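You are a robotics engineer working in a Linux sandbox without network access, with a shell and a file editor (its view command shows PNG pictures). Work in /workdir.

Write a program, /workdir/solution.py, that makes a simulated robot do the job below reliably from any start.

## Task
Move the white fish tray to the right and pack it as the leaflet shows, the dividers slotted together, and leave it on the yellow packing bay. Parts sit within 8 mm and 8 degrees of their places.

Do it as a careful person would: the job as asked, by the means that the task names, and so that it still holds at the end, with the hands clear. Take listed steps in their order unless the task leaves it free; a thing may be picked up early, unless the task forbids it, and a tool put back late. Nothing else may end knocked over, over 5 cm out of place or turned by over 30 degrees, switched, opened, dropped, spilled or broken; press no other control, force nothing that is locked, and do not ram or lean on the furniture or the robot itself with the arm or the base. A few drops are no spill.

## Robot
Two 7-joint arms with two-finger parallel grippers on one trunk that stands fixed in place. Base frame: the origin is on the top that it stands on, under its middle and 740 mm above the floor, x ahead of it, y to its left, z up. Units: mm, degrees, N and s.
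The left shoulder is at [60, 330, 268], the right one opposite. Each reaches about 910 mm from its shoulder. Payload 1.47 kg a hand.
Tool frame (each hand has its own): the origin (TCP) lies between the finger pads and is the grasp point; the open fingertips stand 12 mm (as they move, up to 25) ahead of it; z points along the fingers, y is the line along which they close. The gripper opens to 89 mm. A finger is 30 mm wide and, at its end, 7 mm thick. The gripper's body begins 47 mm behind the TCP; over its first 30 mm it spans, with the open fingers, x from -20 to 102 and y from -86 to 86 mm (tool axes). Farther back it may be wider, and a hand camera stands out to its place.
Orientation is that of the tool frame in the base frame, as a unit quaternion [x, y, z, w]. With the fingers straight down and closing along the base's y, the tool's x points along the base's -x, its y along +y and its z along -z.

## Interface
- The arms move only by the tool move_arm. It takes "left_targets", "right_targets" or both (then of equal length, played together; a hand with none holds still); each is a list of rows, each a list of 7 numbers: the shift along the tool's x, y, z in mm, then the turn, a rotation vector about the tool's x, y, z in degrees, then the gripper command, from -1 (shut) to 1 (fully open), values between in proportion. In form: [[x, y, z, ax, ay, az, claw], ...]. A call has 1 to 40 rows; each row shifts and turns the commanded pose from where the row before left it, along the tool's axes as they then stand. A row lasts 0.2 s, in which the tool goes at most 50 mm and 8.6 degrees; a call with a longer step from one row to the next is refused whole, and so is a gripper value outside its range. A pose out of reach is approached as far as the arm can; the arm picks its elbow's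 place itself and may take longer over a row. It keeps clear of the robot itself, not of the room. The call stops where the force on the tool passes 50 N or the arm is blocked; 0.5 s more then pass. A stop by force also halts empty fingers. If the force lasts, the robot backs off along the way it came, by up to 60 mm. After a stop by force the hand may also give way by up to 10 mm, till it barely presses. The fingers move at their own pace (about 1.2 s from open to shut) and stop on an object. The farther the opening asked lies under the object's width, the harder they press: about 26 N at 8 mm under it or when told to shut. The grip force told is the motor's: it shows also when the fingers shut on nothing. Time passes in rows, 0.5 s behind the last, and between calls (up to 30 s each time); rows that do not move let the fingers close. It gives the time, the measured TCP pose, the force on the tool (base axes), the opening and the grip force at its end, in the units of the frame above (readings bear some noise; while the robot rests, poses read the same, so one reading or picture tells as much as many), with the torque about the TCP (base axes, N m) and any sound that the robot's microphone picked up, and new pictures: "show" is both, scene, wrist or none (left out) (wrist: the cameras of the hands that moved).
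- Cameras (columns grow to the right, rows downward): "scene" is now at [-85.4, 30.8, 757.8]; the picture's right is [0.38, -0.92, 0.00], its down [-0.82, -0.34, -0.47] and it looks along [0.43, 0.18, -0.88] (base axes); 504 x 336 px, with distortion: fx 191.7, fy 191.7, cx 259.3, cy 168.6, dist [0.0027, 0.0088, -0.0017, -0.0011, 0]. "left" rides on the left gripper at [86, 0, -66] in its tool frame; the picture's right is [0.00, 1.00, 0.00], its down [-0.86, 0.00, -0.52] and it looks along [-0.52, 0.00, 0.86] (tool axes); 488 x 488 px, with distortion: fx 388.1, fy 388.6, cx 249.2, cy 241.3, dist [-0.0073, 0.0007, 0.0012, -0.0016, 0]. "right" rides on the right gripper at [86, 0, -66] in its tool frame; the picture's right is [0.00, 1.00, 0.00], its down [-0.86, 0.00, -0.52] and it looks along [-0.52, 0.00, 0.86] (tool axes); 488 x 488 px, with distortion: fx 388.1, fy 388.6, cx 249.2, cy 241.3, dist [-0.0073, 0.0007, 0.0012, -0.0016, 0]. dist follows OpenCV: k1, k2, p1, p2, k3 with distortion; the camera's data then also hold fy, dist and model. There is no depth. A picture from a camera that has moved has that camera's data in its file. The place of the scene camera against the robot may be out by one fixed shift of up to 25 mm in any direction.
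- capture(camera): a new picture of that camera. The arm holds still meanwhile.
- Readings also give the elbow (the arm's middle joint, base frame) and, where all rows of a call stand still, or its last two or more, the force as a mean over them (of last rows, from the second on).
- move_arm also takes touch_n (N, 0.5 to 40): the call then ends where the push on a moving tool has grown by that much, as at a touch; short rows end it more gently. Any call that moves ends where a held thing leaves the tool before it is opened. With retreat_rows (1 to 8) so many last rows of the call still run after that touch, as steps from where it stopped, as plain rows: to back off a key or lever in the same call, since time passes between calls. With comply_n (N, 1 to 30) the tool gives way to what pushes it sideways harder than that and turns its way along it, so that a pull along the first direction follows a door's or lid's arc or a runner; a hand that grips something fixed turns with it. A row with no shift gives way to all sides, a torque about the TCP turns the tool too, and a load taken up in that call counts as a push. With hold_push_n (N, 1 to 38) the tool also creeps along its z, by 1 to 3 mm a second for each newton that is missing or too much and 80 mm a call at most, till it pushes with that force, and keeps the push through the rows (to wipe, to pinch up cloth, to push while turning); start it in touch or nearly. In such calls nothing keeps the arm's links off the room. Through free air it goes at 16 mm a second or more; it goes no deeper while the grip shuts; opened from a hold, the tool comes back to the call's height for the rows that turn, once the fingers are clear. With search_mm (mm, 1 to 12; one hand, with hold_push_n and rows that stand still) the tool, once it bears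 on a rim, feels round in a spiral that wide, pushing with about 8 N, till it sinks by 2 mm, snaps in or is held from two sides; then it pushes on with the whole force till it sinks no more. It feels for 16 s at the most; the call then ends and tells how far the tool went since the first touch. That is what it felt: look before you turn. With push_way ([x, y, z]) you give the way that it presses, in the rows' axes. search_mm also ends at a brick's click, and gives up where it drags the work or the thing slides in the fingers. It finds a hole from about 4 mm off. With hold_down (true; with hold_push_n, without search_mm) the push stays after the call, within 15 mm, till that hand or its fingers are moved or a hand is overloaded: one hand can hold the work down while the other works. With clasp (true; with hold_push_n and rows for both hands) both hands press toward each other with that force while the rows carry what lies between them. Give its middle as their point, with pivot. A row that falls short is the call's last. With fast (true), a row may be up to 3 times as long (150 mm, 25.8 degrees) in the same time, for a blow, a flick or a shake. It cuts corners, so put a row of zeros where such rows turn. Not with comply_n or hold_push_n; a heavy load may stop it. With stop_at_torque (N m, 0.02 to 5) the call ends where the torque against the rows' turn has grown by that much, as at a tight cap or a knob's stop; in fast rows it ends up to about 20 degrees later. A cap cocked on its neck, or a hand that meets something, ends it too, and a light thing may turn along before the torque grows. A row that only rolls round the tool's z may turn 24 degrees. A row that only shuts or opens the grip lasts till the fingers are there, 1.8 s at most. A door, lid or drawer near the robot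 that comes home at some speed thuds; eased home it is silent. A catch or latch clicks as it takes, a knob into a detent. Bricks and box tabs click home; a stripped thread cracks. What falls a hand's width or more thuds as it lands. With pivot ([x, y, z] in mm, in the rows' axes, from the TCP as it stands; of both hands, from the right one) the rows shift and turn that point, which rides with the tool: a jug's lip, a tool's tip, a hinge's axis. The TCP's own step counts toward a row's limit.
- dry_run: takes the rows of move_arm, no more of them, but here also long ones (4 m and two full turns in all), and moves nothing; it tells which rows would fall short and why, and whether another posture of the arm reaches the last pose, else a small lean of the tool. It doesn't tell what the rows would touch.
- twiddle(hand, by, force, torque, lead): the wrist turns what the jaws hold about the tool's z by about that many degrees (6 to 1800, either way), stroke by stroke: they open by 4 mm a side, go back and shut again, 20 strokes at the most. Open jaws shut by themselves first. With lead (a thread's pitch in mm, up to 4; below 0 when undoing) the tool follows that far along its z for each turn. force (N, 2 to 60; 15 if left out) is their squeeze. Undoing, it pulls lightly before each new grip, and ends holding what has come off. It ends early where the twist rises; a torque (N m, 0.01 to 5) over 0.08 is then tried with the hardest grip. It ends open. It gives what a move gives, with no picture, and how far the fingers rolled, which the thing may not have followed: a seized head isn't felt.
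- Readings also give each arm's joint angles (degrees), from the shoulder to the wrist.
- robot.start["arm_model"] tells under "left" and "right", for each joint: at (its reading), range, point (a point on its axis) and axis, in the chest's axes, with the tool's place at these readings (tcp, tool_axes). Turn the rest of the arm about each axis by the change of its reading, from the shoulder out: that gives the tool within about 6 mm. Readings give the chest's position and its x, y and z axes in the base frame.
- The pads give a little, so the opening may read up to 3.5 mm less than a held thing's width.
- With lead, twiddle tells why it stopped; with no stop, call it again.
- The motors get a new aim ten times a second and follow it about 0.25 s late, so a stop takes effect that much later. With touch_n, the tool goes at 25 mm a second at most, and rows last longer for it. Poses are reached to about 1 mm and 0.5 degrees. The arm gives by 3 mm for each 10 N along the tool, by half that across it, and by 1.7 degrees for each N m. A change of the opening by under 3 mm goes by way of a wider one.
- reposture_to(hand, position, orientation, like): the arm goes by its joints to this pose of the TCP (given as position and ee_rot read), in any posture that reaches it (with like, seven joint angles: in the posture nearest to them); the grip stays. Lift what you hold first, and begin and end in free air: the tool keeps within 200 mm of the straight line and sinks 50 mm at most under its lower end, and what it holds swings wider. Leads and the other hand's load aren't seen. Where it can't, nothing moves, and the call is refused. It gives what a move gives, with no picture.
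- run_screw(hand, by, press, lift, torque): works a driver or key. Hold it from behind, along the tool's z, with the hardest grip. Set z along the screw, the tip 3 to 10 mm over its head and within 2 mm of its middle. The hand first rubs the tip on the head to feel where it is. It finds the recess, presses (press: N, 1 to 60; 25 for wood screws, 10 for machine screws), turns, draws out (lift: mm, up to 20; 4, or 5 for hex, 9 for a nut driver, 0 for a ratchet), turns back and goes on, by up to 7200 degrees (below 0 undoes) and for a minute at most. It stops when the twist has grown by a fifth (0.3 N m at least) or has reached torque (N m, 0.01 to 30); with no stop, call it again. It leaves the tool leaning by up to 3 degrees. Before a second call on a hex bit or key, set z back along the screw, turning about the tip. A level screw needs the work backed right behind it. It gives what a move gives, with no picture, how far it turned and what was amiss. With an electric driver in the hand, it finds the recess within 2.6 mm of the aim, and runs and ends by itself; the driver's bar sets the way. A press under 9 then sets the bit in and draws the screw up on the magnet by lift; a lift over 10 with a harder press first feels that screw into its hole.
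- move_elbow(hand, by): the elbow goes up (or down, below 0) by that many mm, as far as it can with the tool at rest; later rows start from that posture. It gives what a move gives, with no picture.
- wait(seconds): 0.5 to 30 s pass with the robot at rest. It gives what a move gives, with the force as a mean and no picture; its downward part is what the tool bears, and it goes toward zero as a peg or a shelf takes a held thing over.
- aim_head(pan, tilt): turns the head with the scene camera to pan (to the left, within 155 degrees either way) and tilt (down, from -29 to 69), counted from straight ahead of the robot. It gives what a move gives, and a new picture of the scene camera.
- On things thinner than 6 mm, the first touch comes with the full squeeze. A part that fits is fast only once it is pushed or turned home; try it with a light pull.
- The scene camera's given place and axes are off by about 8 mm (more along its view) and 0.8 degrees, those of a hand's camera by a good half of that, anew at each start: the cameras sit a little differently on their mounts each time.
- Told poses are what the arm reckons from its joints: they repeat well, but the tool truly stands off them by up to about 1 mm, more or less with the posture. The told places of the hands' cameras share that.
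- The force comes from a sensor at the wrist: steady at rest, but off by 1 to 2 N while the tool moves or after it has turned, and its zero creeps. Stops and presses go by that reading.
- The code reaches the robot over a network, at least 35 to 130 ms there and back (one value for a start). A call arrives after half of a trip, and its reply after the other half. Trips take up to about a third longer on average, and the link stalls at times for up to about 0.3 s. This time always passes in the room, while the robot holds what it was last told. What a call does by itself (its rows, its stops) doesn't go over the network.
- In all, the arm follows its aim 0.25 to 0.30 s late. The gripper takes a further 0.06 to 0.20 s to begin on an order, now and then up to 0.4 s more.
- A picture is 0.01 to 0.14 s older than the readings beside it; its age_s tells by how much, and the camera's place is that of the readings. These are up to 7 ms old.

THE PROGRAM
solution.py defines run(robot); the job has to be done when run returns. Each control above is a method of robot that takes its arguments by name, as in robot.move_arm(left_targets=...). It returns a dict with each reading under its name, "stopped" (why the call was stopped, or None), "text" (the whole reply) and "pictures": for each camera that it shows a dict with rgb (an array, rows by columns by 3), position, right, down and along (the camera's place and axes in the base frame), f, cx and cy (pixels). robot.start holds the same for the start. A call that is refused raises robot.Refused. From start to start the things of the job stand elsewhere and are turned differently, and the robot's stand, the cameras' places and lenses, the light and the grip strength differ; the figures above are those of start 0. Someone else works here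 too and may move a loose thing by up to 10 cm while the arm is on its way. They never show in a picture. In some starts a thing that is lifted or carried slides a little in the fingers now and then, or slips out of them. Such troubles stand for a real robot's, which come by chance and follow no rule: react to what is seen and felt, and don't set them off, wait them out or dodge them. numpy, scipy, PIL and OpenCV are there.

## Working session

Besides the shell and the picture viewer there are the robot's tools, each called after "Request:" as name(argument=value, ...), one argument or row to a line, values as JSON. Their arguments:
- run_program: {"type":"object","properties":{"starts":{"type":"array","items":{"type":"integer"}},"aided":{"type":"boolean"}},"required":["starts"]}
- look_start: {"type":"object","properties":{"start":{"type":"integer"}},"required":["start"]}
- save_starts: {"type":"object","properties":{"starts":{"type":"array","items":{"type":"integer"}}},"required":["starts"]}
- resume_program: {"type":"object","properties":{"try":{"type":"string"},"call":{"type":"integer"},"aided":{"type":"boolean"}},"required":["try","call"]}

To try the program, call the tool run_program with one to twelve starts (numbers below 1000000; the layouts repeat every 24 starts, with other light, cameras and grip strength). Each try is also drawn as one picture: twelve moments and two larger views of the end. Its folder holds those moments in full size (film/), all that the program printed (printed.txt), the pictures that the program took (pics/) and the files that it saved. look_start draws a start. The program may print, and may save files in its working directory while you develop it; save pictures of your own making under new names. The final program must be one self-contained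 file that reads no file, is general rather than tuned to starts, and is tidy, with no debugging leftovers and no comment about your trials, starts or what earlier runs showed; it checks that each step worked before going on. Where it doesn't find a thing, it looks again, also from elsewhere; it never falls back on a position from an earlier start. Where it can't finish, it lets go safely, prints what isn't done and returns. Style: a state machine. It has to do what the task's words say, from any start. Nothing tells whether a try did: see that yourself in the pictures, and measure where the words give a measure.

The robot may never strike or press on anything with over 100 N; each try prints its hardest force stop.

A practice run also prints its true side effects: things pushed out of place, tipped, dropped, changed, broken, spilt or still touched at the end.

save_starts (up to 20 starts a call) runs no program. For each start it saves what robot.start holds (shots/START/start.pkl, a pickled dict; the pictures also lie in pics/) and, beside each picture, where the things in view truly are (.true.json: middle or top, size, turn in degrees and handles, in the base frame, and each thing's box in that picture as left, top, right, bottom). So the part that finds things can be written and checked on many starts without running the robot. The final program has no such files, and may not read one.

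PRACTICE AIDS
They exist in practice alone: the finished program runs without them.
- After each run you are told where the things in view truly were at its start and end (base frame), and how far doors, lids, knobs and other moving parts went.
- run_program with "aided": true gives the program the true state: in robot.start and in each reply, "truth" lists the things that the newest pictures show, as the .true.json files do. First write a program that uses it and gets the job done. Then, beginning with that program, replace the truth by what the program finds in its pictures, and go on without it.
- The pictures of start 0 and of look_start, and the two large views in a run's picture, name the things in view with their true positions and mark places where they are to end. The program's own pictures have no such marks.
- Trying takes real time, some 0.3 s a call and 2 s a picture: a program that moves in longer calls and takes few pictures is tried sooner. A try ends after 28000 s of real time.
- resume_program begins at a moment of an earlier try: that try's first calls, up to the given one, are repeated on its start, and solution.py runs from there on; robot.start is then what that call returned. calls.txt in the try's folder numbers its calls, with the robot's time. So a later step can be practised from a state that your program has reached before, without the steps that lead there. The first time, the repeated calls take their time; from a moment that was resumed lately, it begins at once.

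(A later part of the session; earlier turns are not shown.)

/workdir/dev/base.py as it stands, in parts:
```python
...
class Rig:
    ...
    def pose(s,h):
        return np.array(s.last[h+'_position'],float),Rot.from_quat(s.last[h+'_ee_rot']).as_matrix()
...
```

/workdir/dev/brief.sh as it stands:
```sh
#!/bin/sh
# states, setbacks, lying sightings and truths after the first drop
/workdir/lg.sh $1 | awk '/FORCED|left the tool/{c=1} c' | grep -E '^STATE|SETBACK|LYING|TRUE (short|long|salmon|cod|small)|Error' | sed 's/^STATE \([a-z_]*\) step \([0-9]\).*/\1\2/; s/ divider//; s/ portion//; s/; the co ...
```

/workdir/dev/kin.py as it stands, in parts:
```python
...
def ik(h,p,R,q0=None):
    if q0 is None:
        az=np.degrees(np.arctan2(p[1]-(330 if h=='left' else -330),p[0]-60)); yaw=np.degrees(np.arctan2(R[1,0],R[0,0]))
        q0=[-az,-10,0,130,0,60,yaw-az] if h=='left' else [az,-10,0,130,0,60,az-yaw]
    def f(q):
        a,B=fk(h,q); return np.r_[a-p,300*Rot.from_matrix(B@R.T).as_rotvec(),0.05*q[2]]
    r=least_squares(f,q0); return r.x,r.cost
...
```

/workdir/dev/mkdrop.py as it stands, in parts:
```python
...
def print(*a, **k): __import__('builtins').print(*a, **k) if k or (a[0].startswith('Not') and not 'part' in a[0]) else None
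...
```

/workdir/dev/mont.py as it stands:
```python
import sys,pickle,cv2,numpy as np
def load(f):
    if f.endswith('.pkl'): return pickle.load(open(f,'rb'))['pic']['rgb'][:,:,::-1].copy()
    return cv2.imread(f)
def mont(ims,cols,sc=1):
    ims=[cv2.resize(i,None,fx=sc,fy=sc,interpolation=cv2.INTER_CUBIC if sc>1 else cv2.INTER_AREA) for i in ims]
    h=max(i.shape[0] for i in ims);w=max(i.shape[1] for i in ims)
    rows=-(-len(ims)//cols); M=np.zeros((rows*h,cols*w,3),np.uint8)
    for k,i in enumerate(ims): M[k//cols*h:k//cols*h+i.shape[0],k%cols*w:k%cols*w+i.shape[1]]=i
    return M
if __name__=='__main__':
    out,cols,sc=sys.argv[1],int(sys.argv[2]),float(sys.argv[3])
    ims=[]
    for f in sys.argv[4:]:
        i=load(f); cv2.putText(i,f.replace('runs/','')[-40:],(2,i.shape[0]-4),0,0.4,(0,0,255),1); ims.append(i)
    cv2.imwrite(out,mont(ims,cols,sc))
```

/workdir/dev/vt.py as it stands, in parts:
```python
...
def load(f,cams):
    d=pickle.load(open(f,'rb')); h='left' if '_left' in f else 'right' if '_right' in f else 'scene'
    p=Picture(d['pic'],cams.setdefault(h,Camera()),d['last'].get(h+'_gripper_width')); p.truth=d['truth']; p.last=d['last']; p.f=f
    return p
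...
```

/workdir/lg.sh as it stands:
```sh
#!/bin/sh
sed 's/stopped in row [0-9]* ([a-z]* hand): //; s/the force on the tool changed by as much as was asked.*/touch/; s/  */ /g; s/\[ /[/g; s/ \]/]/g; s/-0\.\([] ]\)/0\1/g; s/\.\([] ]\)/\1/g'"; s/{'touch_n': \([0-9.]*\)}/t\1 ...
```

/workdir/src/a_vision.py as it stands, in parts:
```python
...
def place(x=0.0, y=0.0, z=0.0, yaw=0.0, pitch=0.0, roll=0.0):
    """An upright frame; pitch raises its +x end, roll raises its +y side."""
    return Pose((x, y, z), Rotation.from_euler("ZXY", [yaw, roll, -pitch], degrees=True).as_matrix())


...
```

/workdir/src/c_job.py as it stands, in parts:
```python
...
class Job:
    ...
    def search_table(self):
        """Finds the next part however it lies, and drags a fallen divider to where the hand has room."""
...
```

Request:
run_program(
  starts=[0,1,2,3,4,7,9,10,12,13,15,16],
  aided=true,
)

```text
start 0: the program ran to its end; ended at 148 s after 81 calls; force stops 0; side effects: none; picture: runs/020_start0/film.png
truly, at the start (base frame, mm): yellow packing bay top [315.0, 275.0, 0.0], turned 90.0 degrees; white fish tray middle [318.0, -71.0, 55.0], turned -171.0 degrees; long divider middle [336.0, 452.0, 35.0], turned -177.0 degrees; short divider middle [335.0, 505.0, 41.0], turned -180.0 degrees; short divider middle [335.0, 539.0, 41.0], turned -180.0 degrees; salmon portion middle [475.0, 602.0, 15.0], turned 172.0 degrees; cod portion middle [322.0, 745.0, 15.0], turned -171.0 degrees; small ice pack middle [459.0, 733.0, 12.0], turned 160.0 degrees; cod portion middle [340.0, 609.0, 15.0], turned -168.0 degrees
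truly, at the end (base frame, mm): yellow packing bay top [315.0, 275.0, 0.0], turned 90.0 degrees; white fish tray middle [342.0, 251.0, 55.0], turned 180.0 degrees; long divider middle [343.0, 252.0, 56.0], turned -180.0 degrees; short divider middle [335.0, 505.0, 41.0], turned -180.0 degrees; short divider middle [335.0, 539.0, 41.0], turned -180.0 degrees; salmon portion middle [475.0, 602.0, 15.0], turned 172.0 degrees; cod portion middle [322.0, 745.0, 15.0], turned -171.0 degrees; small ice pack middle [459.0, 733.0, 12.0], turned 160.0 degrees; salmon portion middle [177.0, 612.0, 15.0], turned -178.0 degrees; cod portion middle [340.0, 609.0, 15.0], turned -168.0 degrees; small ice pack middle [184.0, 740.0, 12.0], turned -176.0 degrees
Not done: the tray is not on the packing bay

start 1: the program ran to its end; ended at 151 s after 78 calls; force stops 0; side effects: none; picture: runs/020_start1/film.png
truly, at the start (base frame, mm): yellow packing bay top [315.0, 275.0, 0.0], turned 90.0 degrees; white fish tray middle [288.0, -43.0, 55.0], turned -164.0 degrees; long divider middle [335.0, 471.0, 41.0], turned -180.0 degrees; short divider middle [335.0, 505.0, 41.0], turned -180.0 degrees; short divider middle [335.0, 539.0, 41.0], turned -180.0 degrees; salmon portion middle [451.0, 602.0, 15.0], turned 175.0 degrees; cod portion middle [337.0, 719.0, 15.0], turned 175.0 degrees; small ice pack middle [461.0, 693.0, 12.0], turned 174.0 degrees; salmon portion middle [189.0, 593.0, 15.0], turned -169.0 degrees; cod portion middle [317.0, 635.0, 15.0], turned 177.0 degrees; small ice pack middle [212.0, 726.0, 12.0], turned -175.0 degrees; leaflet middle [1.0, 631.0, 133.0], turned 88.0 degrees
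truly, at the end (base frame, mm): yellow packing bay top [315.0, 275.0, 0.0], turned 90.0 degrees; white fish tray middle [343.0, 277.0, 55.0], turned 180.0 degrees; long divider middle [344.0, 277.0, 56.0], turned 180.0 degrees; short divider middle [335.0, 505.0, 41.0], turned -180.0 degrees; short divider middle [335.0, 539.0, 41.0], turned -180.0 degrees; salmon portion middle [451.0, 602.0, 15.0], turned 175.0 degrees; cod portion middle [337.0, 719.0, 15.0], turned 175.0 degrees; small ice pack middle [461.0, 693.0, 12.0], turned 174.0 degrees; salmon portion middle [189.0, 593.0, 15.0], turned -169.0 degrees; cod portion middle [317.0, 635.0, 15.0], turned 177.0 degrees; small ice pack middle [212.0, 726.0, 12.0], turned -175.0 degrees

start 2: the program ran to its end; ended at 420 s after 285 calls; force stops 0; side effects: none; picture: runs/020_start2/film.png
truly, at the start (base frame, mm): yellow packing bay top [365.0, 225.0, 0.0], turned 90.0 degrees; white fish tray middle [290.0, -37.0, 55.0], turned 163.0 degrees; long divider middle [380.0, 395.0, 35.0], turned -179.0 degrees; short divider middle [385.0, 455.0, 41.0], turned -180.0 degrees; short divider middle [385.0, 489.0, 41.0], turned -180.0 degrees; salmon portion middle [533.0, 555.0, 15.0], turned -178.0 degrees; cod portion middle [374.0, 650.0, 15.0], turned 179.0 degrees; small ice pack middle [508.0, 693.0, 12.0], turned 162.0 degrees; salmon portion middle [254.0, 562.0, 15.0], turned -175.0 degrees; cod portion middle [381.0, 563.0, 15.0], turned 177.0 degrees; small ice pack middle [257.0, 685.0, 12.0], turned 178.0 degrees; leaflet middle [69.0, 607.0, 133.0], turned 86.0 degrees
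truly, at the end (base frame, mm): yellow packing bay top [365.0, 225.0, 0.0], turned 90.0 degrees; white fish tray middle [365.0, 82.0, 55.0], turned -180.0 degrees; long divider middle [414.0, -156.0, 70.0], turned -79.0 degrees; short divider middle [385.0, 455.0, 41.0], turned -180.0 degrees; short divider middle [385.0, 489.0, 41.0], turned -180.0 degrees; salmon portion middle [533.0, 555.0, 15.0], turned -178.0 degrees; cod portion middle [374.0, 650.0, 15.0], turned 179.0 degrees; small ice pack middle [508.0, 693.0, 12.0], turned 162.0 degrees; salmon portion middle [254.0, 562.0, 15.0], turned -175.0 degrees; cod portion middle [381.0, 563.0, 15.0], turned 177.0 degrees; small ice pack middle [257.0, 685.0, 12.0], turned 178.0 degrees
Not done: the tray is not on the packing bay

start 3: the program ran to its end; ended at 146 s after 82 calls; force stops 0; side effects: none; picture: runs/020_start3/film.png
truly, at the start (base frame, mm): yellow packing bay top [315.0, 275.0, 0.0], turned 90.0 degrees; white fish tray middle [301.0, 62.0, 55.0], turned -168.0 degrees; long divider middle [335.0, 471.0, 41.0], turned -180.0 degrees; short divider middle [335.0, 505.0, 41.0], turned -180.0 degrees; short divider middle [335.0, 539.0, 41.0], turned -180.0 degrees; salmon portion middle [485.0, 612.0, 15.0], turned 168.0 degrees; cod portion middle [334.0, 737.0, 15.0], turned 167.0 degrees; small ice pack middle [481.0, 705.0, 12.0], turned 178.0 degrees; salmon portion middle [188.0, 606.0, 15.0], turned 173.0 degrees; cod portion middle [317.0, 606.0, 15.0], turned -179.0 degrees; small ice pack middle [203.0, 714.0, 12.0], turned -143.0 degrees; leaflet middle [1.0, 665.0, 133.0], turned 96.0 degrees
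truly, at the end (base frame, mm): yellow packing bay top [315.0, 275.0, 0.0], turned 90.0 degrees; white fish tray middle [342.0, 277.0, 55.0], turned 180.0 degrees; long divider middle [341.0, 276.0, 56.0], turned 180.0 degrees; short divider middle [335.0, 505.0, 41.0], turned -180.0 degrees; short divider middle [335.0, 539.0, 41.0], turned -180.0 degrees; salmon portion middle [485.0, 612.0, 15.0], turned 168.0 degrees; cod portion middle [334.0, 737.0, 15.0], turned 167.0 degrees; small ice pack middle [481.0, 705.0, 12.0], turned 178.0 degrees; salmon portion middle [188.0, 606.0, 15.0], turned 173.0 degrees; cod portion middle [317.0, 606.0, 15.0], turned -179.0 degrees; small ice pack middle [203.0, 714.0, 12.0], turned -143.0 degrees

start 4: the program ran to its end; ended at 362 s after 211 calls; force stops 0; side effects: none; picture: runs/020_start4/film.png
truly, at the start (base frame, mm): yellow packing bay top [315.0, 275.0, 0.0], turned 90.0 degrees; white fish tray middle [335.0, 68.0, 55.0], turned 178.0 degrees; long divider middle [341.0, 452.0, 35.0], turned -179.0 degrees; short divider middle [335.0, 505.0, 41.0], turned -180.0 degrees; short divider middle [335.0, 539.0, 41.0], turned -180.0 degrees; salmon portion middle [460.0, 605.0, 15.0], turned 177.0 degrees; cod portion middle [339.0, 735.0, 15.0], turned -167.0 degrees; small ice pack middle [481.0, 724.0, 12.0], turned 159.0 degrees; salmon portion middle [191.0, 609.0, 15.0], turned -179.0 degrees; cod portion middle [325.0, 625.0, 15.0], turned -177.0 degrees; small ice pack middle [195.0, 719.0, 12.0], turned -160.0 degrees; leaflet middle [2.0, 664.0, 133.0], turned 97.0 degrees
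truly, at the end (base frame, mm): yellow packing bay top [315.0, 275.0, 0.0], turned 90.0 degrees; white fish tray middle [343.0, 277.0, 55.0], turned 180.0 degrees; long divider middle [344.0, 276.0, 56.0], turned -180.0 degrees; short divider middle [335.0, 505.0, 41.0], turned -180.0 degrees; short divider middle [335.0, 539.0, 41.0], turned -180.0 degrees; salmon portion middle [460.0, 605.0, 15.0], turned 177.0 degrees; cod portion middle [339.0, 735.0, 15.0], turned -167.0 degrees; small ice pack middle [481.0, 724.0, 12.0], turned 159.0 degrees; salmon portion middle [191.0, 609.0, 15.0], turned -179.0 degrees; cod portion middle [325.0, 625.0, 15.0], turned -177.0 degrees; small ice pack middle [195.0, 719.0, 12.0], turned -160.0 degrees

start 7: the program ran to its end; ended at 714 s after 334 calls; force stops 0; side effects: none; picture: runs/020_start7/film.png
truly, at the start (base frame, mm): yellow packing bay top [365.0, 275.0, 0.0], turned 90.0 degrees; white fish tray middle [289.0, 11.0, 55.0], turned 165.0 degrees; long divider middle [385.0, 471.0, 41.0], turned -180.0 degrees; short divider middle [385.0, 505.0, 41.0], turned -180.0 degrees; short divider middle [385.0, 539.0, 41.0], turned -180.0 degrees; salmon portion middle [525.0, 617.0, 15.0], turned 177.0 degrees; cod portion middle [377.0, 738.0, 15.0], turned 150.0 degrees; small ice pack middle [532.0, 721.0, 12.0], turned -178.0 degrees; salmon portion middle [256.0, 612.0, 15.0], turned 175.0 degrees; cod portion middle [406.0, 614.0, 15.0], turned -176.0 degrees; small ice pack middle [238.0, 701.0, 12.0], turned -167.0 degrees; leaflet middle [56.0, 628.0, 133.0], turned 92.0 degrees
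truly, at the end (base frame, mm): yellow packing bay top [365.0, 275.0, 0.0], turned 90.0 degrees; white fish tray middle [366.0, 152.0, 55.0], turned -180.0 degrees; long divider middle [423.0, 434.0, 17.0], turned -180.0 degrees; short divider middle [385.0, 505.0, 41.0], turned -180.0 degrees; short divider middle [385.0, 539.0, 41.0], turned -180.0 degrees; salmon portion middle [525.0, 617.0, 15.0], turned 177.0 degrees; cod portion middle [377.0, 738.0, 15.0], turned 150.0 degrees; small ice pack middle [532.0, 721.0, 12.0], turned -178.0 degrees; salmon portion middle [256.0, 612.0, 15.0], turned 175.0 degrees; small ice pack middle [238.0, 701.0, 12.0], turned -167.0 degrees
Not done: the tray is not on the packing bay

start 9: the program ran to its end; ended at 291 s after 155 calls; force stops 0; side effects: none; picture: runs/020_start9/film.png
truly, at the start (base frame, mm): yellow packing bay top [365.0, 275.0, 0.0], turned 90.0 degrees; white fish tray middle [306.0, -11.0, 55.0], turned -161.0 degrees; long divider middle [377.0, 454.0, 35.0], turned -180.0 degrees; short divider middle [385.0, 505.0, 41.0], turned -180.0 degrees; short divider middle [385.0, 539.0, 41.0], turned -180.0 degrees; salmon portion middle [499.0, 591.0, 15.0], turned 171.0 degrees; cod portion middle [387.0, 711.0, 15.0], turned 177.0 degrees; small ice pack middle [525.0, 692.0, 12.0], turned -163.0 degrees; salmon portion middle [260.0, 611.0, 15.0], turned 176.0 degrees; cod portion middle [380.0, 610.0, 15.0], turned -177.0 degrees; small ice pack middle [254.0, 705.0, 12.0], turned -157.0 degrees; leaflet middle [47.0, 649.0, 133.0], turned 84.0 degrees
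truly, at the end (base frame, mm): yellow packing bay top [365.0, 275.0, 0.0], turned 90.0 degrees; white fish tray middle [365.0, 277.0, 55.0], turned 180.0 degrees; long divider middle [364.0, 280.0, 56.0], turned -180.0 degrees; short divider middle [305.0, 279.0, 56.0], turned -90.0 degrees; short divider middle [422.0, 280.0, 56.0], turned -90.0 degrees; salmon portion middle [499.0, 591.0, 15.0], turned 171.0 degrees; cod portion middle [387.0, 711.0, 15.0], turned 177.0 degrees; small ice pack middle [525.0, 692.0, 12.0], turned -163.0 degrees; salmon portion middle [260.0, 611.0, 15.0], turned 176.0 degrees; cod portion middle [380.0, 610.0, 15.0], turned -177.0 degrees; small ice pack middle [254.0, 705.0, 12.0], turned -157.0 degrees

start 10: the program ran to its end; ended at 287 s after 148 calls; force stops 0; side effects: none; picture: runs/020_start10/film.png
truly, at the start (base frame, mm): yellow packing bay top [365.0, 275.0, 0.0], turned 90.0 degrees; white fish tray middle [332.0, 53.0, 55.0], turned -164.0 degrees; long divider middle [380.0, 450.0, 35.0], turned 176.0 degrees; short divider middle [385.0, 505.0, 41.0], turned -180.0 degrees; short divider middle [385.0, 539.0, 41.0], turned -180.0 degrees; salmon portion middle [517.0, 596.0, 15.0], turned 168.0 degrees; cod portion middle [374.0, 697.0, 15.0], turned -173.0 degrees; small ice pack middle [525.0, 715.0, 12.0], turned 161.0 degrees; salmon portion middle [259.0, 600.0, 15.0], turned -172.0 degrees; cod portion middle [383.0, 613.0, 15.0], turned -180.0 degrees; small ice pack middle [250.0, 695.0, 12.0], turned -177.0 degrees; leaflet middle [84.0, 658.0, 133.0], turned 91.0 degrees
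truly, at the end (base frame, mm): yellow packing bay top [365.0, 275.0, 0.0], turned 90.0 degrees; white fish tray middle [366.0, 277.0, 55.0], turned 180.0 degrees; long divider middle [365.0, 278.0, 56.0], turned -180.0 degrees; short divider middle [423.0, 278.0, 56.0], turned -90.0 degrees; short divider middle [307.0, 278.0, 56.0], turned -90.0 degrees; salmon portion middle [517.0, 596.0, 15.0], turned 168.0 degrees; cod portion middle [374.0, 697.0, 15.0], turned -173.0 degrees; small ice pack middle [525.0, 715.0, 12.0], turned 161.0 degrees; salmon portion middle [259.0, 600.0, 15.0], turned -172.0 degrees; cod portion middle [383.0, 613.0, 15.0], turned -180.0 degrees; small ice pack middle [250.0, 695.0, 12.0], turned -177.0 degrees

start 12: the program ran to its end; ended at 785 s after 424 calls; force stops 0; side effects: none; picture: runs/020_start12/film.png
truly, at the start (base frame, mm): yellow packing bay top [315.0, 275.0, 0.0], turned 90.0 degrees; white fish tray middle [293.0, -19.0, 55.0], turned -169.0 degrees; long divider middle [335.0, 471.0, 41.0], turned -180.0 degrees; short divider middle [335.0, 505.0, 41.0], turned -180.0 degrees; short divider middle [335.0, 539.0, 41.0], turned -180.0 degrees; salmon portion middle [466.0, 613.0, 15.0], turned -175.0 degrees; cod portion middle [343.0, 712.0, 15.0], turned -176.0 degrees; small ice pack middle [481.0, 733.0, 12.0], turned 176.0 degrees; salmon portion middle [197.0, 598.0, 15.0], turned -172.0 degrees; cod portion middle [326.0, 625.0, 15.0], turned -176.0 degrees; small ice pack middle [197.0, 708.0, 12.0], turned -173.0 degrees; leaflet middle [17.0, 610.0, 133.0], turned 93.0 degrees
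truly, at the end (base frame, mm): yellow packing bay top [315.0, 275.0, 0.0], turned 90.0 degrees; white fish tray middle [341.0, 277.0, 55.0], turned -180.0 degrees; long divider middle [340.0, 278.0, 56.0], turned -180.0 degrees; short divider middle [282.0, 278.0, 56.0], turned -90.0 degrees; short divider middle [399.0, 278.0, 56.0], turned -90.0 degrees; salmon portion middle [466.0, 613.0, 15.0], turned -175.0 degrees; cod portion middle [343.0, 712.0, 15.0], turned -176.0 degrees; small ice pack middle [481.0, 733.0, 12.0], turned 176.0 degrees; salmon portion middle [197.0, 598.0, 15.0], turned -172.0 degrees; cod portion middle [326.0, 625.0, 15.0], turned -176.0 degrees; small ice pack middle [197.0, 708.0, 12.0], turned -173.0 degrees

start 13: the program ran to its end; ended at 852 s after 387 calls; force stops 1, the hardest at 50 N; side effects: none; picture: runs/020_start13/film.png
truly, at the start (base frame, mm): yellow packing bay top [315.0, 275.0, 0.0], turned 90.0 degrees; white fish tray middle [306.0, 72.0, 55.0], turned 178.0 degrees; long divider middle [335.0, 471.0, 41.0], turned -180.0 degrees; short divider middle [335.0, 505.0, 41.0], turned -180.0 degrees; short divider middle [335.0, 539.0, 41.0], turned -180.0 degrees; salmon portion middle [464.0, 610.0, 15.0], turned 173.0 degrees; cod portion middle [316.0, 701.0, 15.0], turned -180.0 degrees; small ice pack middle [468.0, 725.0, 12.0], turned 154.0 degrees; salmon portion middle [194.0, 608.0, 15.0], turned -168.0 degrees; cod portion middle [346.0, 602.0, 15.0], turned -179.0 degrees; small ice pack middle [200.0, 715.0, 12.0], turned -180.0 degrees; leaflet middle [-9.0, 652.0, 133.0], turned 94.0 degrees
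truly, at the end (base frame, mm): yellow packing bay top [315.0, 275.0, 0.0], turned 90.0 degrees; white fish tray middle [342.0, 153.0, 55.0], turned -180.0 degrees; long divider middle [342.0, 151.0, 56.0], turned -180.0 degrees; short divider middle [401.0, 152.0, 56.0], turned -89.0 degrees; short divider middle [365.0, 441.0, 18.0], turned -180.0 degrees; salmon portion middle [464.0, 610.0, 15.0], turned 173.0 degrees; cod portion middle [316.0, 701.0, 15.0], turned -180.0 degrees; small ice pack middle [468.0, 725.0, 12.0], turned 154.0 degrees; salmon portion middle [194.0, 608.0, 15.0], turned -168.0 degrees; cod portion middle [346.0, 602.0, 15.0], turned -179.0 degrees; small ice pack middle [200.0, 715.0, 12.0], turned -180.0 degrees
Not done: the tray is not on the packing bay

start 15: the program ran to its end; ended at 933 s after 417 calls; force stops 2, the hardest at 50 N; side effects: none; picture: runs/020_start15/film.png
truly, at the start (base frame, mm): yellow packing bay top [315.0, 275.0, 0.0], turned 90.0 degrees; white fish tray middle [302.0, 22.0, 55.0], turned 178.0 degrees; long divider middle [335.0, 471.0, 41.0], turned -180.0 degrees; short divider middle [335.0, 505.0, 41.0], turned -180.0 degrees; short divider middle [335.0, 539.0, 41.0], turned -180.0 degrees; salmon portion middle [477.0, 612.0, 15.0], turned -170.0 degrees; cod portion middle [331.0, 736.0, 15.0], turned 171.0 degrees; small ice pack middle [480.0, 722.0, 12.0], turned 165.0 degrees; salmon portion middle [207.0, 612.0, 15.0], turned 178.0 degrees; cod portion middle [331.0, 629.0, 15.0], turned -179.0 degrees; small ice pack middle [211.0, 707.0, 12.0], turned 178.0 degrees; leaflet middle [12.0, 647.0, 133.0], turned 83.0 degrees
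truly, at the end (base frame, mm): yellow packing bay top [315.0, 275.0, 0.0], turned 90.0 degrees; white fish tray middle [340.0, 152.0, 55.0], turned -180.0 degrees; long divider middle [340.0, 153.0, 56.0], turned -180.0 degrees; short divider middle [370.0, 441.0, 18.0], turned -180.0 degrees; short divider middle [398.0, 153.0, 56.0], turned -90.0 degrees; salmon portion middle [477.0, 612.0, 15.0], turned -170.0 degrees; cod portion middle [331.0, 736.0, 15.0], turned 171.0 degrees; small ice pack middle [480.0, 722.0, 12.0], turned 165.0 degrees; salmon portion middle [207.0, 612.0, 15.0], turned 178.0 degrees; cod portion middle [331.0, 629.0, 15.0], turned -179.0 degrees; small ice pack middle [211.0, 707.0, 12.0], turned 178.0 degrees
Not done: the tray is not on the packing bay

start 16: the program ran to its end; ended at 833 s after 389 calls; force stops 0; side effects: none; picture: runs/020_start16/film.png
truly, at the start (base frame, mm): yellow packing bay top [365.0, 275.0, 0.0], turned 90.0 degrees; white fish tray middle [318.0, -27.0, 55.0], turned 159.0 degrees; long divider middle [385.0, 471.0, 41.0], turned -180.0 degrees; short divider middle [385.0, 505.0, 41.0], turned -180.0 degrees; short divider middle [385.0, 539.0, 41.0], turned -180.0 degrees; salmon portion middle [528.0, 616.0, 15.0], turned -180.0 degrees; cod portion middle [393.0, 700.0, 15.0], turned -178.0 degrees; small ice pack middle [519.0, 726.0, 12.0], turned 174.0 degrees; salmon portion middle [229.0, 600.0, 15.0], turned -171.0 degrees; cod portion middle [376.0, 622.0, 15.0], turned -176.0 degrees; small ice pack middle [210.0, 696.0, 12.0], turned 174.0 degrees; leaflet middle [33.0, 662.0, 133.0], turned 88.0 degrees
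truly, at the end (base frame, mm): yellow packing bay top [365.0, 275.0, 0.0], turned 90.0 degrees; white fish tray middle [366.0, 154.0, 55.0], turned -180.0 degrees; long divider middle [367.0, 154.0, 56.0], turned -180.0 degrees; short divider middle [425.0, 154.0, 56.0], turned -90.0 degrees; short divider middle [369.0, 442.0, 19.0], turned 180.0 degrees; salmon portion middle [528.0, 616.0, 15.0], turned -180.0 degrees; cod portion middle [393.0, 700.0, 15.0], turned -178.0 degrees; small ice pack middle [519.0, 726.0, 12.0], turned 174.0 degrees; salmon portion middle [229.0, 600.0, 15.0], turned -171.0 degrees; cod portion middle [376.0, 622.0, 15.0], turned -176.0 degrees; small ice pack middle [210.0, 696.0, 12.0], turned 174.0 degrees
Not done: the tray is not on the packing bay
```

```bash
cd /workdir && for s in 2 7 12 13 15; do echo == $s; dev/brief.sh 020_start$s 38; done; for s in 13 15; do ./lg.sh 020_start$s | sed 's/ j \[[^]]*\]//' | grep -B3 'passed its limit' | cut -c1-140; done; python3 - <<'E'
import sys; sys.path[:0]=['/workdir/dev']
from vt import *
ims=[]
for s in (7,13):
    fs=sorted(glob.glob(f'runs/020_start{s}/snap*search_table.pkl'))
    ims.append(np.hstack([pickle.load(open(f,'rb'))['pic']['rgb'][:,:,::-1] for f in (fs[1],fs[3],fs[5])]))
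cv2.imwrite('/tmp/a.png',np.vstack(ims))
E
```

```text
== 2
SETBACK the held thing left the tool (forced) recover0 inspect0 TRUE long [379 366 2 0 90] find_part0 search_table0 LYING long ('[379.8 365.5 4.9 5.9 -174.2 89.2]', 'tilt 91 turns 3 ft 1 m 0.75') inspect0 move_tray0 inspect0 find_part0 search_table0 LYING long ('[380.3 365.6 2.9 176.5 -3.5 86.3]', 'tilt 86 turns 3 ft 4 m 0.98') search_table0 TRUE long [382 343 2 0 90] LYING long ('[382.6 342.4 1.4 67.3 -112.8 89.9]', 'tilt 90 turns 3 ft 0 m 0.95') pick0 hand_over0 SETBACK the held thing left the tool recover0 inspect0 TRUE long [390 319 2 6 90] find_part0 search_table0 LYING long ('[390.7 318.6 2.6 2.3 3.3 -86.4]', 'tilt 86 turns 1 ft 4 m 0.96') inspect0 move_tray0 inspect0 find_part0 search_table0 LYING long ('[390.7 318.8 3.4 1.6 4.1 -85.9]', 'tilt 86 turns 1 ft 4 m 0.95') pick0 hand_over0 SETBACK the left arm does not reach its goal recover0 hand_over0 SETBACK the left arm does not reach its goal recover0 

== 7
SETBACK the held thing left the tool (forced) recover0 inspect0 TRUE long [400 441 18 0 62] find_part0 search_table0 LYING long ('[400.4 440.3 18.2 0.1 0.2 -61]', 'tilt 61 turns 1 ft 29 m 0.68') inspect0 move_tray0 TRUE long [400 439 18 0 63] inspect0 find_part0 search_table0 LYING long ('[400.7 438.5 17.1 0.2 0.1 -61.4]', 'tilt 61 turns 1 ft 29 m 0.89') search_table0 LYING long ('[400.9 438.7 17.9 179.9 -0.3 61.7]', 'tilt 62 turns 3 ft 28 m 0.91') search_table0 LYING long ('[401.2 439.2 18.2 179.9 -0.3 61.6]', 'tilt 62 turns 3 ft 28 m 0.92') search_table0 LYING long ('[401.7 439 16.9 -179 0.9 61.7]', 'tilt 62 turns 3 ft 28 m 0.92') search_table0 TRUE long [402 439 18 0 63] LYING long ('[401.9 438.9 17.8 -179.8 0.1 61.5]', 'tilt 62 turns 3 ft 28 m 0.91') search_table0 LYING long ('[402.3 439 17.7 -179.6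 0.1 61.5]', 'tilt 62 turns 3 ft 28 m 0.91') pick0 inspect0 find_part0 search_table0 LYING long ('[401.8 438.6 18.2 -179.9 -0.1 61.3]', 'tilt 61 turns 3 ft 29 m 0.94') pick0 jostle0 inspect0 TRUE long [405 442 19 0 61] find_part0 search_table0 LYING long ('[404.7 442.2 19 179.9 -0.3 59.1]', 'tilt 59 turns 3 ft 31 m 0.95') pick0 

== 12
SETBACK the held thing left the tool (forced) recover1 inspect1 TRUE short [335 503 41 0 5] TRUE short [339 521 53 0 34] find_part1 search_table1 LYING short ('[339.7 521.5 51.4 179.9 0.2 -34.8]', 'tilt 35 turns 0 ft 35 m 0.78') pick1 inspect1 find_part1 search_table1 LYING short ('[339.7 521.4 50.2 -0.3 -0.5 35]', 'tilt 35 turns 0 ft 35 m 0.77') pick1 jostle1 inspect1 TRUE long [341 280 56 0 0] TRUE short [336 507 41 0 5] TRUE short [340 539 41 0 0] find_part1 search_table1 LYING short None LYING short ('[336 525 43.3 0.4 -179.5 25.8]', 'tilt 154 turns 2 ft 26 m 0.56') inspect1 move_tray1 TRUE long [349 139 24 1 90] TRUE long [340 155 24 0 90] inspect1 search_tray0 LYING short None LYING long ('[340.3 155.7 20.4 -70.8 -108.6 -89.9]', 'tilt 90 turns 1 ft 0 m 0.91') inspect0 TRUE long [342 190 23 1 90] search_tray0 LYING short None LYING long ('[340.3 191.2 21.2 -60.7 -118.7 -89.7]', 'tilt 90 turns 1 ft 0 m 0.93') pick0 hand_over0 

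== 13
SETBACK the held thing left the tool (forced) recover2 inspect2 TRUE short [345 488 28 0 90] find_part2 search_table2 LYING short ('[345.6 487.2 27.8 -146.2 -33.8 -89.5]', 'tilt 90 turns 1 ft 0 m 0.99') inspect2 move_tray2 TRUE long [351 134 56 0 0] TRUE short [410 134 56 90 0] TRUE long [342 152 57 0 0] TRUE short [401 152 57 91 0] inspect2 find_part2 search_table2 LYING short ('[345.7 487.2 27.9 10.9 10.9 89]', 'tilt 89 turns 3 ft 1 m 0.98') search_table2 TRUE short [347 433 16 0 114] LYING short ('[347.3 431.8 15.4 0.1 180 -65.1]', 'tilt 115 turns 1 ft 25 m 0.97') search_table2 LYING short ('[347.4 431.5 15.4 0.3 179.7 -65.3]', 'tilt 115 turns 1 ft 25 m 0.97') search_table2 LYING short ('[347.8 431.1 15.2 0.1 180 -65.4]', 'tilt 115 turns 1 ft 25 m 0.98') search_table2 LYING short ('[347.7 431.3 16.3 -0.1 -179.8 -65.3]', 'tilt 115 turns 1 ft 25 m 0.98') search_table2 LYING short ('[348 431 16.1 0.2 179.9 -65.4]', 'tilt 115 turns 1 ft 25 m 0.98') pick2 inspect2 find_part2 search_table2 LYING short ('[347.8 431 16.6 -0.2 -179.7 -65.2]', 'tilt 115 turns 1 ft 25 m 0.99') pick2 jostle2 inspect2 TRUE short [350 433 16 0 115] find_part2 

== 15
SETBACK the held thing left the tool (forced) recover1 inspect1 TRUE short [350 441 19 0 61] find_part1 search_table1 LYING short ('[335.5 540.6 41.1 -179.9 -0.1 0]', 'tilt 0 turns 0 ft 0 m 0.92') approach1 pick1 slot_in1 TRUE short [340 277 159 20 0] inspect1 TRUE short [399 277 56 90 0] find_part2 search_table2 LYING short ('[351.1 442.9 19.1 179.7 -0.5 61.4]', 'tilt 61 turns 3 ft 29 m 0.70') inspect2 move_tray2 TRUE long [349 138 56 0 0] TRUE short [350 443 19 0 61] TRUE short [407 139 56 90 0] TRUE long [340 153 56 0 0] TRUE short [399 153 56 90 0] inspect2 find_part2 search_table2 LYING short ('[350.8 444.2 18.5 180 -0.2 60.1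]', 'tilt 60 turns 3 ft 30 m 0.99') search_table2 TRUE short [350 438 18 0 63] LYING short ('[351 439.6 16.7 179.9 -0.3 62.6]', 'tilt 63 turns 3 ft 27 m 0.98') search_table2 LYING short ('[350.9 439.5 16.9 -180 -0.1 62.6]', 'tilt 63 turns 3 ft 27 m 0.98') search_table2 LYING short ('[351.1 439.6 16.9 179.8 -0.3 62.8]', 'tilt 63 turns 3 ft 27 m 0.98') search_table2 LYING short ('[351.4 439.5 17.8 0.1 0.1 -62.5]', 'tilt 63 turns 1 ft 27 m 0.99') search_table2 LYING short ('[351.5 439.4 16.9 -179.9 -0.1 62.9]', 'tilt 63 turns 3 ft 27 m 0.98') 

 #376 move l 4 826.3 [364.6 431.7 200.5 0 -0.3 0.2] F [-0.1 0 0.1] w 0.0 6.4 
 #377 move l 35 t4.0 833.7 [365 431.9 44.3 0.1 -0.2 -0.1] F [0.1 0.1 0.6] w 0.0 23.1 STOP touch
 #378 move l 12 t4.0 834.8 [364.6 431.7 44.3 0.1 -0.2 -0.1] F [-0.2 -0.2 0.2] w 0.0 23.0 STOP touch
 #379 move l 21 {'hold_push_n': 5} 837.0 [365.3 441 47.9 0.2 0.1 -0.5] F [-1.3 -0.3 6.7] w 1.0 1.0 STOP the force on the tool passed its lim
SETBACK the force on the tool passed its limit at 50 N (the readings are from after the stop); the commanded pose is now the measured one
 #260 move l 5 558.6 [354.4 440.4 200.4 0 0 -0.2] F [-0.1 -0.3 -0.1] w 0.0 22.4 
 #261 move l 35 t4.0 565.8 [353.8 439.8 47.5 -0.1 -0.3 0.3] F [-0.3 -1.1 0.9] w 0.0 23.0 STOP touch
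 #262 move l 13 t4.0 566.9 [353.9 439.9 47.6 0 -0.3 0.3] F [-0.6 -0.5 0.8] w 0.0 22.6 STOP touch
 #263 move l 21 {'hold_push_n': 5} 571.6 [354.6 427 41.1 -0.2 -0.2 0] F [0.2 -1.3 1.4] w 0.0 0.1 STOP the force on the tool passed its limit
SETBACK the force on the tool passed its limit at 50 N (the readings are from after the stop); the commanded pose is now the measured one
--
 #305 move l 5 663.2 [358.8 441.6 199.8 -0.2 0.5 0] F [-0.3 0.1 -0.7] w 0.0 20.8 
 #306 move l 35 t4.0 670.4 [357.4 440.8 47.6 0.3 -0.1 -0.3] F [-0.8 -0.6 1.2] w 0.0 21.6 STOP touch
 #307 move l 13 t4.0 671.5 [357.7 440.8 47.7 0.3 0 -0.2] F [-0.1 0.2 0.2] w 0.0 21.8 STOP touch
 #308 move l 19 {'hold_push_n': 5} 676.0 [358.6 433.3 45 -0.3 -0.1 -0.3] F [-1.1 0.6 4.9] w 4.5 1.1 STOP the force on the tool passed its li
SETBACK the force on the tool passed its limit at 50 N (the readings are from after the stop); the commanded pose is now the measured one
```

View /tmp/a.png

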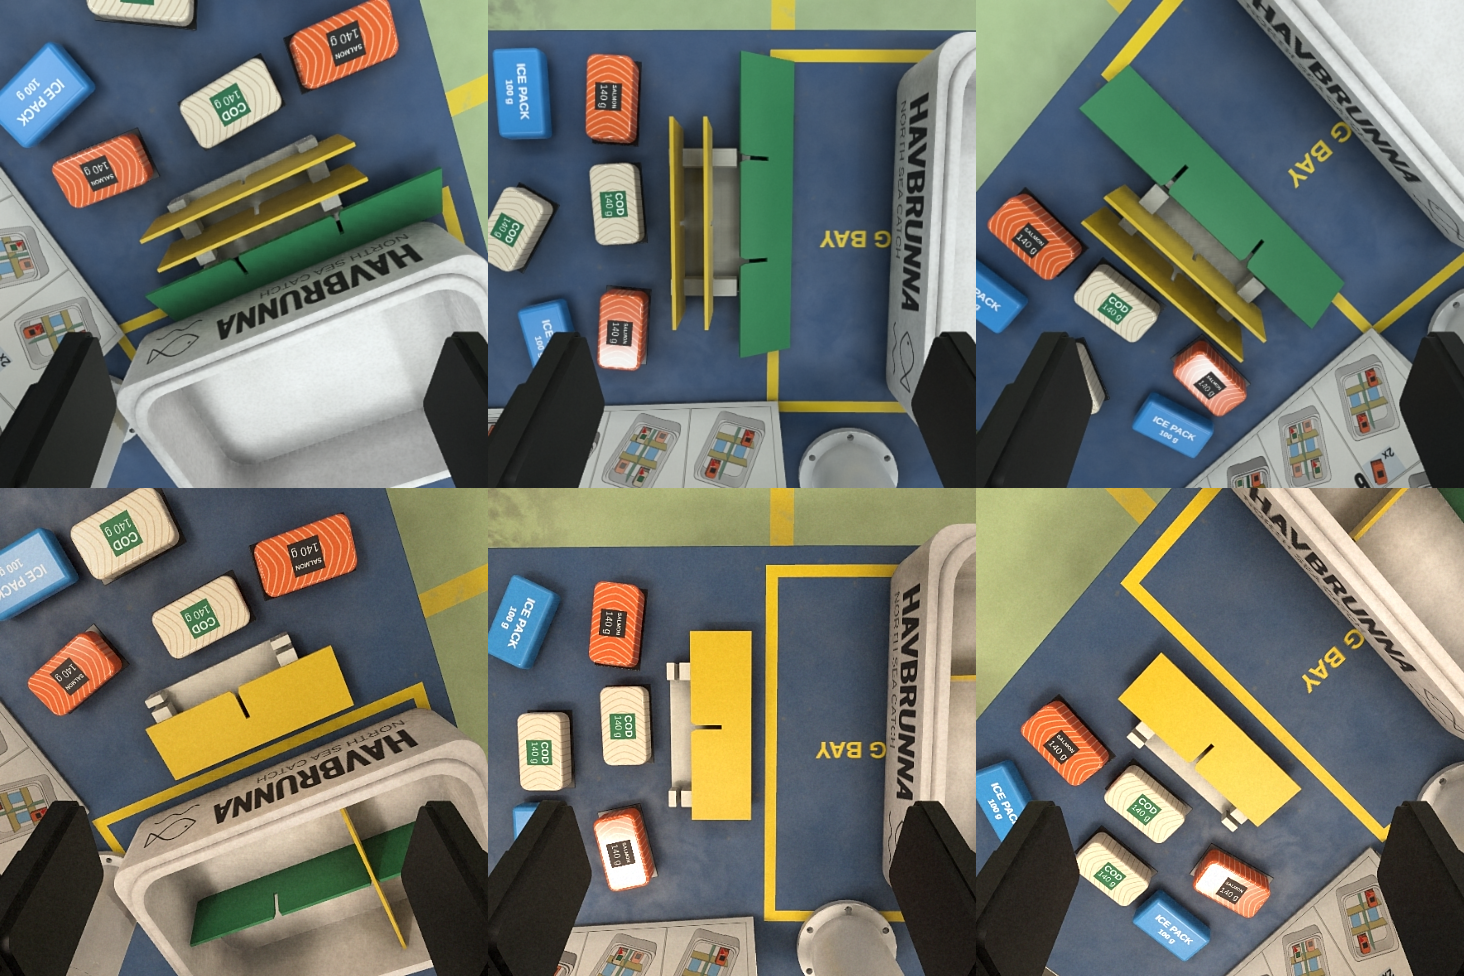

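```bash
cd /workdir && ./lg.sh 020_start2 | awk '/FORCED/{f=1} f&&/STATE pick/{c++} c>=1{print; n++} n>13{exit}' | cut -c1-170; echo; ./lg.sh 020_start2 | awk '/STATE hand_over/{c++} c>=2{print; n++} n>7{exit}' | cut -c1-170; echo;  ./lg.sh 020_start4 | awk '/STATE hand_over/{c++} c>=1{print; n++} n>27{exit}' | cut -c1-150; for s in 4 9 10 12 16; do ./lg.sh 020_start$s | awk '/FORCED/{f=1} f&&/^STATE/{printf "%s%s ",$2,$4} f&&/SETBACK/{printf "[%s] ",substr($0,9,40)}'; echo; echo; done
```

```text
STATE pick step 0 cpu 20
 #98 move l 10 192.7 [416.5 342.1 122.7 0 -0.2 -0.3] F [0 0.3 -0.1] w 83.6 0.0 j [-22 -13 20 149 7 44 -7] 
 #99 move l 17 t4.0 196.8 [418.7 341.8 40.8 0.5 0.3 -0.1] F [-0.2 -0.3 -0.2] w 83.6 0.0 j [-23 2 21 152 -1 26 -1] 
 #100 move l 12 t4.0 199.7 [418.5 343.2 14.7 0 0 0.2] F [-0.4 0.4 1.2] w 83.6 0.2 j [-22 7 19 152 -7 21 3] STOP touch
 #101 move l 6 t4.0 200.9 [418.4 342.8 14.6 0 -0.2 0] F [-0.1 -0.1 0.9] w 83.6 0.2 j [-23 7 19 152 -7 22 3] STOP touch
 #102 move l 1 201.8 [418.1 343.1 17.9 0 -0.2 0] F [0.2 0.1 -0.2] w 83.6 0.0 j [-23 6 20 152 -6 22 2] 
 #103 move l 2 204.0 [419.2 342.7 19.3 -0.1 0 0] F [1.1 -0.3 1.6] w 70.0 21.7 j [-23 6 20 152 -6 22 2] 
 #104 move l 4 205.4 [418.2 342.6 42.2 0 -0.1 0] F [0.5 0.1 -0.6] w 70.0 21.5 j [-23 1 21 152 -1 27 -1] 
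 #105 move l 5 207.1 [419.4 342.4 150 0 -0.2 0] F [0 0 -0.3] w 70.0 21.2 j [-21 -16 19 146 7 49 -7] 
STATE hand_over step 0 cpu 20
 #106 repo r 0 209.7 [329.8 -420 330.3 -0.1 0.1 0.1] F [-0.4 0.2 0.1] w 88.4 0.0 j [-18 -38 -1 133 0 85 -18] 
 #107 move l 6 211.6 [420.3 342.2 246.4 -0.1 0.3 0] F [0.3 0 0.8] w 61.2 0.0 j [-20 -23 16 136 7 66 -8] STOP the held thing left the tool; the commanded pose is now the m
SETBACK the held thing left the tool; the commanded pose is now the measured one
STATE recover step 0 cpu 20

STATE hand_over step 0 cpu 29
 #156 repo r 0 295.2 [329.8 -420.4 329.9 0 0.2 0.2] F [0.1 -0.1 -0.1] w 88.4 0.1 j [-17 -38 -1 133 0 85 -18] 
 #157 move l 6 297.0 [425.8 323.5 259.3 5.8 -0.4 -4] F [0.3 0.1 0.1] w 70.0 22.1 j [-22 -22 18 133 12 70 -4] 
 #158 reposture_to REFUSED it found no way there; nothing moved
 #159 move l 25 304.2 [365.4 -15.4 260.2 179.8 -0.1 -0.1] F [-0.1 0 0.4] w 70.0 21.5 j [-88 -106 36 107 94 145 174] 
 #160 move l 7 305.3 [366.2 -14.5 259.7 179.9 0.1 4.5] F [-0.4 0 0.4] w 70.0 21.6 j [-89 -107 36 111 97 146 175] 
 #161 move l 6 306.1 [366.2 -14.5 259.7 179.9 0.1 4.5] F [-0.4 0.1 0.5] w 70.0 21.2 j [-89 -107 36 111 97 146 175] 
 #162 move l 6 306.9 [366.2 -14.5 259.7 179.9 0.1 4.5] F [-0.3 0 0.6] w 70.0 21.2 j [-89 -107 36 111 97 146 175] 

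STATE hand_over step 0 cpu 17
 #123 repo r 0 208.4 [329.8 -419.7 329.4 -0.2 0.1 0] F [0 0.3 0.3] w 88.4 0.1 j [-17 -38 -1 134 0 85 -18] 
 #124 move l 6 210.2 [372.8 401.6 258.9 0.4 -0.4 -3.6] F [-0.2 0.1 -0.3] w 70.4 21.8 j [-37 -31 18 139 13 73 -25] 
 #125 repo l 0 212.6 [341.2 33.7 260 -0.3 0 0] F [0.3 -0.1 -0.1] w 70.4 21.8 j [45 -13 2 125 0 68 46] 
 #126 move l 7 214.6 [341.7 34.8 260.3 0.8 -0.1 -45.2] F [-0.1 -0.2 0] w 70.4 22.1 j [55 -31 -20 152 44 38 5] 
 #127 move r 13 217.8 [270.7 -34.6 299.1 1.1 -0.1 48.8] F [-1.6 0 -2.8] w 22.4 0.0 j [3 -50 23 155 70 70 -5] 
 #128 move r 1 218.5 [273 -33.1 298 1 -0.1 48.8] F [-1.9 0.5 -2.4] w 22.4 0.1 j [3 -50 23 155 70 70 -5] 
 #129 move r 12 t4.0 221.5 [272.7 -6.6 275.9 0.5 0 48.9] F [0.1 -0.3 0] w 22.4 0.1 j [5 -46 30 155 76 64 -6] 
 #130 move r 2 223.1 [272.7 -6.8 274.7 0.6 0.3 48.2] F [-0.1 0.6 0.1] w 4.8 26.0 j [4 -46 30 155 76 63 -6] 
 #131 move l 2 224.3 [341.8 34.4 259.2 0.5 0.1 -44.9] F [0.1 -0.2 0] w 77.2 0.1 j [55 -31 -20 151 44 38 4] 
 #132 move l 4 225.7 [341.1 55.6 281.3 0.5 0.1 -44.9] F [-0.1 -0.4 0.1] w 77.2 0.1 j [52 -36 -21 151 38 43 8] 
 #133 move l 4 227.1 [341.3 156 341 0.4 0.2 -45] F [0.1 -0.1 0.3] w 77.2 0.0 j [40 -47 -27 146 26 64 10] 
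 #134 repo l 0 229.0 [368.8 389.8 420.5 0.1 22.1 0] F [-0.1 0.1 0] w 77.2 0.1 j [-17 -47 1 130 7 75 -16] 
STATE set_aside step 0 cpu 17
 #135 move r 12 232.0 [306.9 -62.1 98.5 -0.1 0.3 0.5] F [2.1 0.7 2.4] w 4.0 26.0 j [-26 -26 75 147 37 46 20] 
 #136 move r 1 232.8 [307.3 -64.8 98.7 -0.1 0.5 -0.7] F [2.1 0.1 2.7] w 4.0 26.0 j [-27 -27 75 147 36 46 21] 
 #137 move r 19 t5 236.5 [308.3 -64.7 74.7 -0.1 0 -0.6] F [-0.3 -0.1 0.8] w 4.0 25.9 j [-34 -22 84 148 35 41 22] STOP touch
 #138 move r 9 t5 237.5 [307.4 -65 74.8 -0.2 0.1 -1.1] F [-0.2 0.2 0.4] w 4.0 26.3 j [-34 -23 84 148 35 41 22] STOP touch
 #139 move r 2 238.5 [307.2 -65 74.7 -0.2 0.5 -0.8] F [0 -0.1 -0.2] w 8.0 0.1 j [-33 -23 83 148 35 40 22] 
 #140 move r 2 239.7 [307.3 -65.1 74.6 -0.2 0.5 -0.8] F [0 0 -0.2] w 18.0 0.1 j [-33 -23 83 148 35 40 22] 
 #141 move r 4 241.1 [307 -64.3 105.3 -0.1 0.5 -0.8] F [-0.1 0.2 -0.1] w 18.0 0.0 j [-25 -27 73 147 35 48 21] 
 #142 move r 5 242.7 [307.7 -64.6 199.2 -0.2 0.6 -0.7] F [0.2 -0.2 -0.1] w 18.0 0.1 j [-17 -37 57 139 32 67 20] 
STATE inspect step 0 cpu 17
 #143 repo r 0 244.7 [329.7 -420.1 329.8 0.2 0.2 0.3] F [0 0 0] w 18.0 0.1 j [-18 -38 -1 134 0 85 -18] 
 #144 move l 7 246.6 [369.2 151.1 418.9 0.2 21.9 0.2] F [0 0.4 -0.2] w 88.8 0.0 j [-13 -46 30 124 17 76 12] 
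 #145 snap040_left_inspect.pkl
 TRUE long divider [342 -66 35 0 0]
 fit fish tray [341.4 151.4 0 0 0 0] step [0 -0.3 0 0 0 0] match 0.95 view 1.00 ERR [-0.6 -1.6 0 0] 
[the held thing left the tool (forced)] recover0 inspect0 find_part0 search_table0 inspect0 move_tray0 inspect0 find_part0 search_table0 inspect0 move_tray0 inspect0 find_part0 search_table0 pick0 hand_over0 set_aside0 inspect0 move_tray0 inspect0 find_part0 search_table0 approach0 pick0 slot_in0 inspect0 finish1 

[the held thing left the tool (forced)] recover1 inspect1 find_part1 search_table1 approach1 pick1 slot_in1 inspect1 move_tray1 inspect1 find_part2 search_table2 approach2 pick2 slot_in2 inspect2 finish3 

[the held thing left the tool (forced)] recover2 inspect2 find_part2 search_table2 approach2 pick2 slot_in2 inspect2 finish3 

[the held thing left the tool (forced)] recover1 inspect1 find_part1 search_table1 pick1 inspect1 find_part1 search_table1 pick1 jostle1 inspect1 find_part1 search_table1 inspect1 move_tray1 inspect1 search_tray0 inspect0 search_tray0 pick0 hand_over0 set_aside0 inspect0 move_tray0 inspect0 find_part0 search_table0 approach0 pick0 slot_in0 inspect0 find_part1 search_table1 pick1 [the fingers missed the short divider] recover1 inspect1 find_part1 search_table1 inspect1 move_tray1 inspect1 find_part1 search_table1 search_table1 approach1 pick1 slot_in1 inspect1 move_tray1 inspect1 find_part2 search_table2 approach2 pick2 slot_in2 inspect2 finish3 

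[the held thing left the tool (forced)] recover2 inspect2 find_part2 search_table2 inspect2 move_tray2 inspect2 find_part2 search_table2 search_table2 search_table2 search_table2 search_table2 search_table2 pick2 inspect2 find_part2 search_table2 pick2 jostle2 inspect2 find_part2 search_table2 pick2 jostle2 inspect2 find_part2 search_table2 pick2 jostle2 inspect2 find_part2 search_table2 pick2 jostle2 inspect2 find_part2 search_table2 pick2 jostle2 inspect2 find_part2 search_table2 pick2 jostle2 inspect2 find_part2 search_table2 pick2 jostle2 inspect2 find_part2 search_table2 pick2 [the fingers missed the short divider] recover2 inspect2 find_part2 search_table2 pick2 jostle2 inspect2 finish2 
```

```bash
cd /workdir && python3 - <<'E'
import sys; sys.path[:0]=['dev','src']
from kin import *
from a_vision import place
np.set_printoptions(precision=0,suppress=True)
F=np.array([1,-1,-1.])
def j(h,pose,q0):
    q,c=ik(h,pose.p,pose.R*F,q0); return q,c
for yaw in (0,25,40):
  for turn in (0,-180):
    q=[45,-13,0,125,0,68,46+yaw+turn]; out=[]
    for roll in (0,-22,-45,-67,-90):
        q,c=j('left',place(365,0,260,yaw,roll=roll)@place(yaw=turn),q)
        if roll in(0,-45) or (roll==-90 and not turn): out.append(str(q)+('!' if c>1 else ''))
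    print(yaw,turn,*out)
  q=[45,-13,0,125,0,68,46-yaw]; out=[]
  for roll in (0,22,45,67,90):
        q,c=j('right',place(365,-40,275,yaw,roll=roll),q)
        if roll in(45,90): out.append(str(q)+('!' if c>1 else ''))
  print('  right',*out)
E
```

```text
0 0 [ 47.  -5.   0. 117.   0.  68.  47.] [ 35. -20.  -0. 143.  58.  43.  -4.] [ 18.  -6.   0. 152. 105.  80. -57.]
0 -180 [  47.   -5.    0.  117.    0.   68. -133.] [  35.  -20.    0.  143.   58.   43. -184.]
  right [ 28. -25.   0. 145.  54.  51.  -5.] [  9. -11.   0. 154.  98.  84. -54.]
25 0 [ 47.  -5.   0. 117.   0.  68.  72.] [ 48. -26.  -0. 153.  52.  15.  27.] [ 34. -21.   0. 164. 143.  59. -69.]
25 -180 [  47.   -5.    0.  117.    0.   68. -108.] [  48.  -26.    0.  153.   52.   15. -153.]
  right [ 22. -12.   0. 130.  48.  73. -23.] [  7.   8.  -0. 133.  76. 101. -52.]
40 0 [ 47.  -5.   0. 117.   0.  68.  87.] [ 49. -27.  -0. 159.  13.   3.  77.] [ 44.  18.   0. 164.  -6. -93.  90.]
40 -180 [ 47.  -5.   0. 117.   0.  68. -93.] [  49.  -27.   -0.  159.   13.    3. -103.]
  right [ 21.  -3.  -0. 120.  42.  83. -32.] [  9.  18.  -0. 118.  67. 110. -51.]
```

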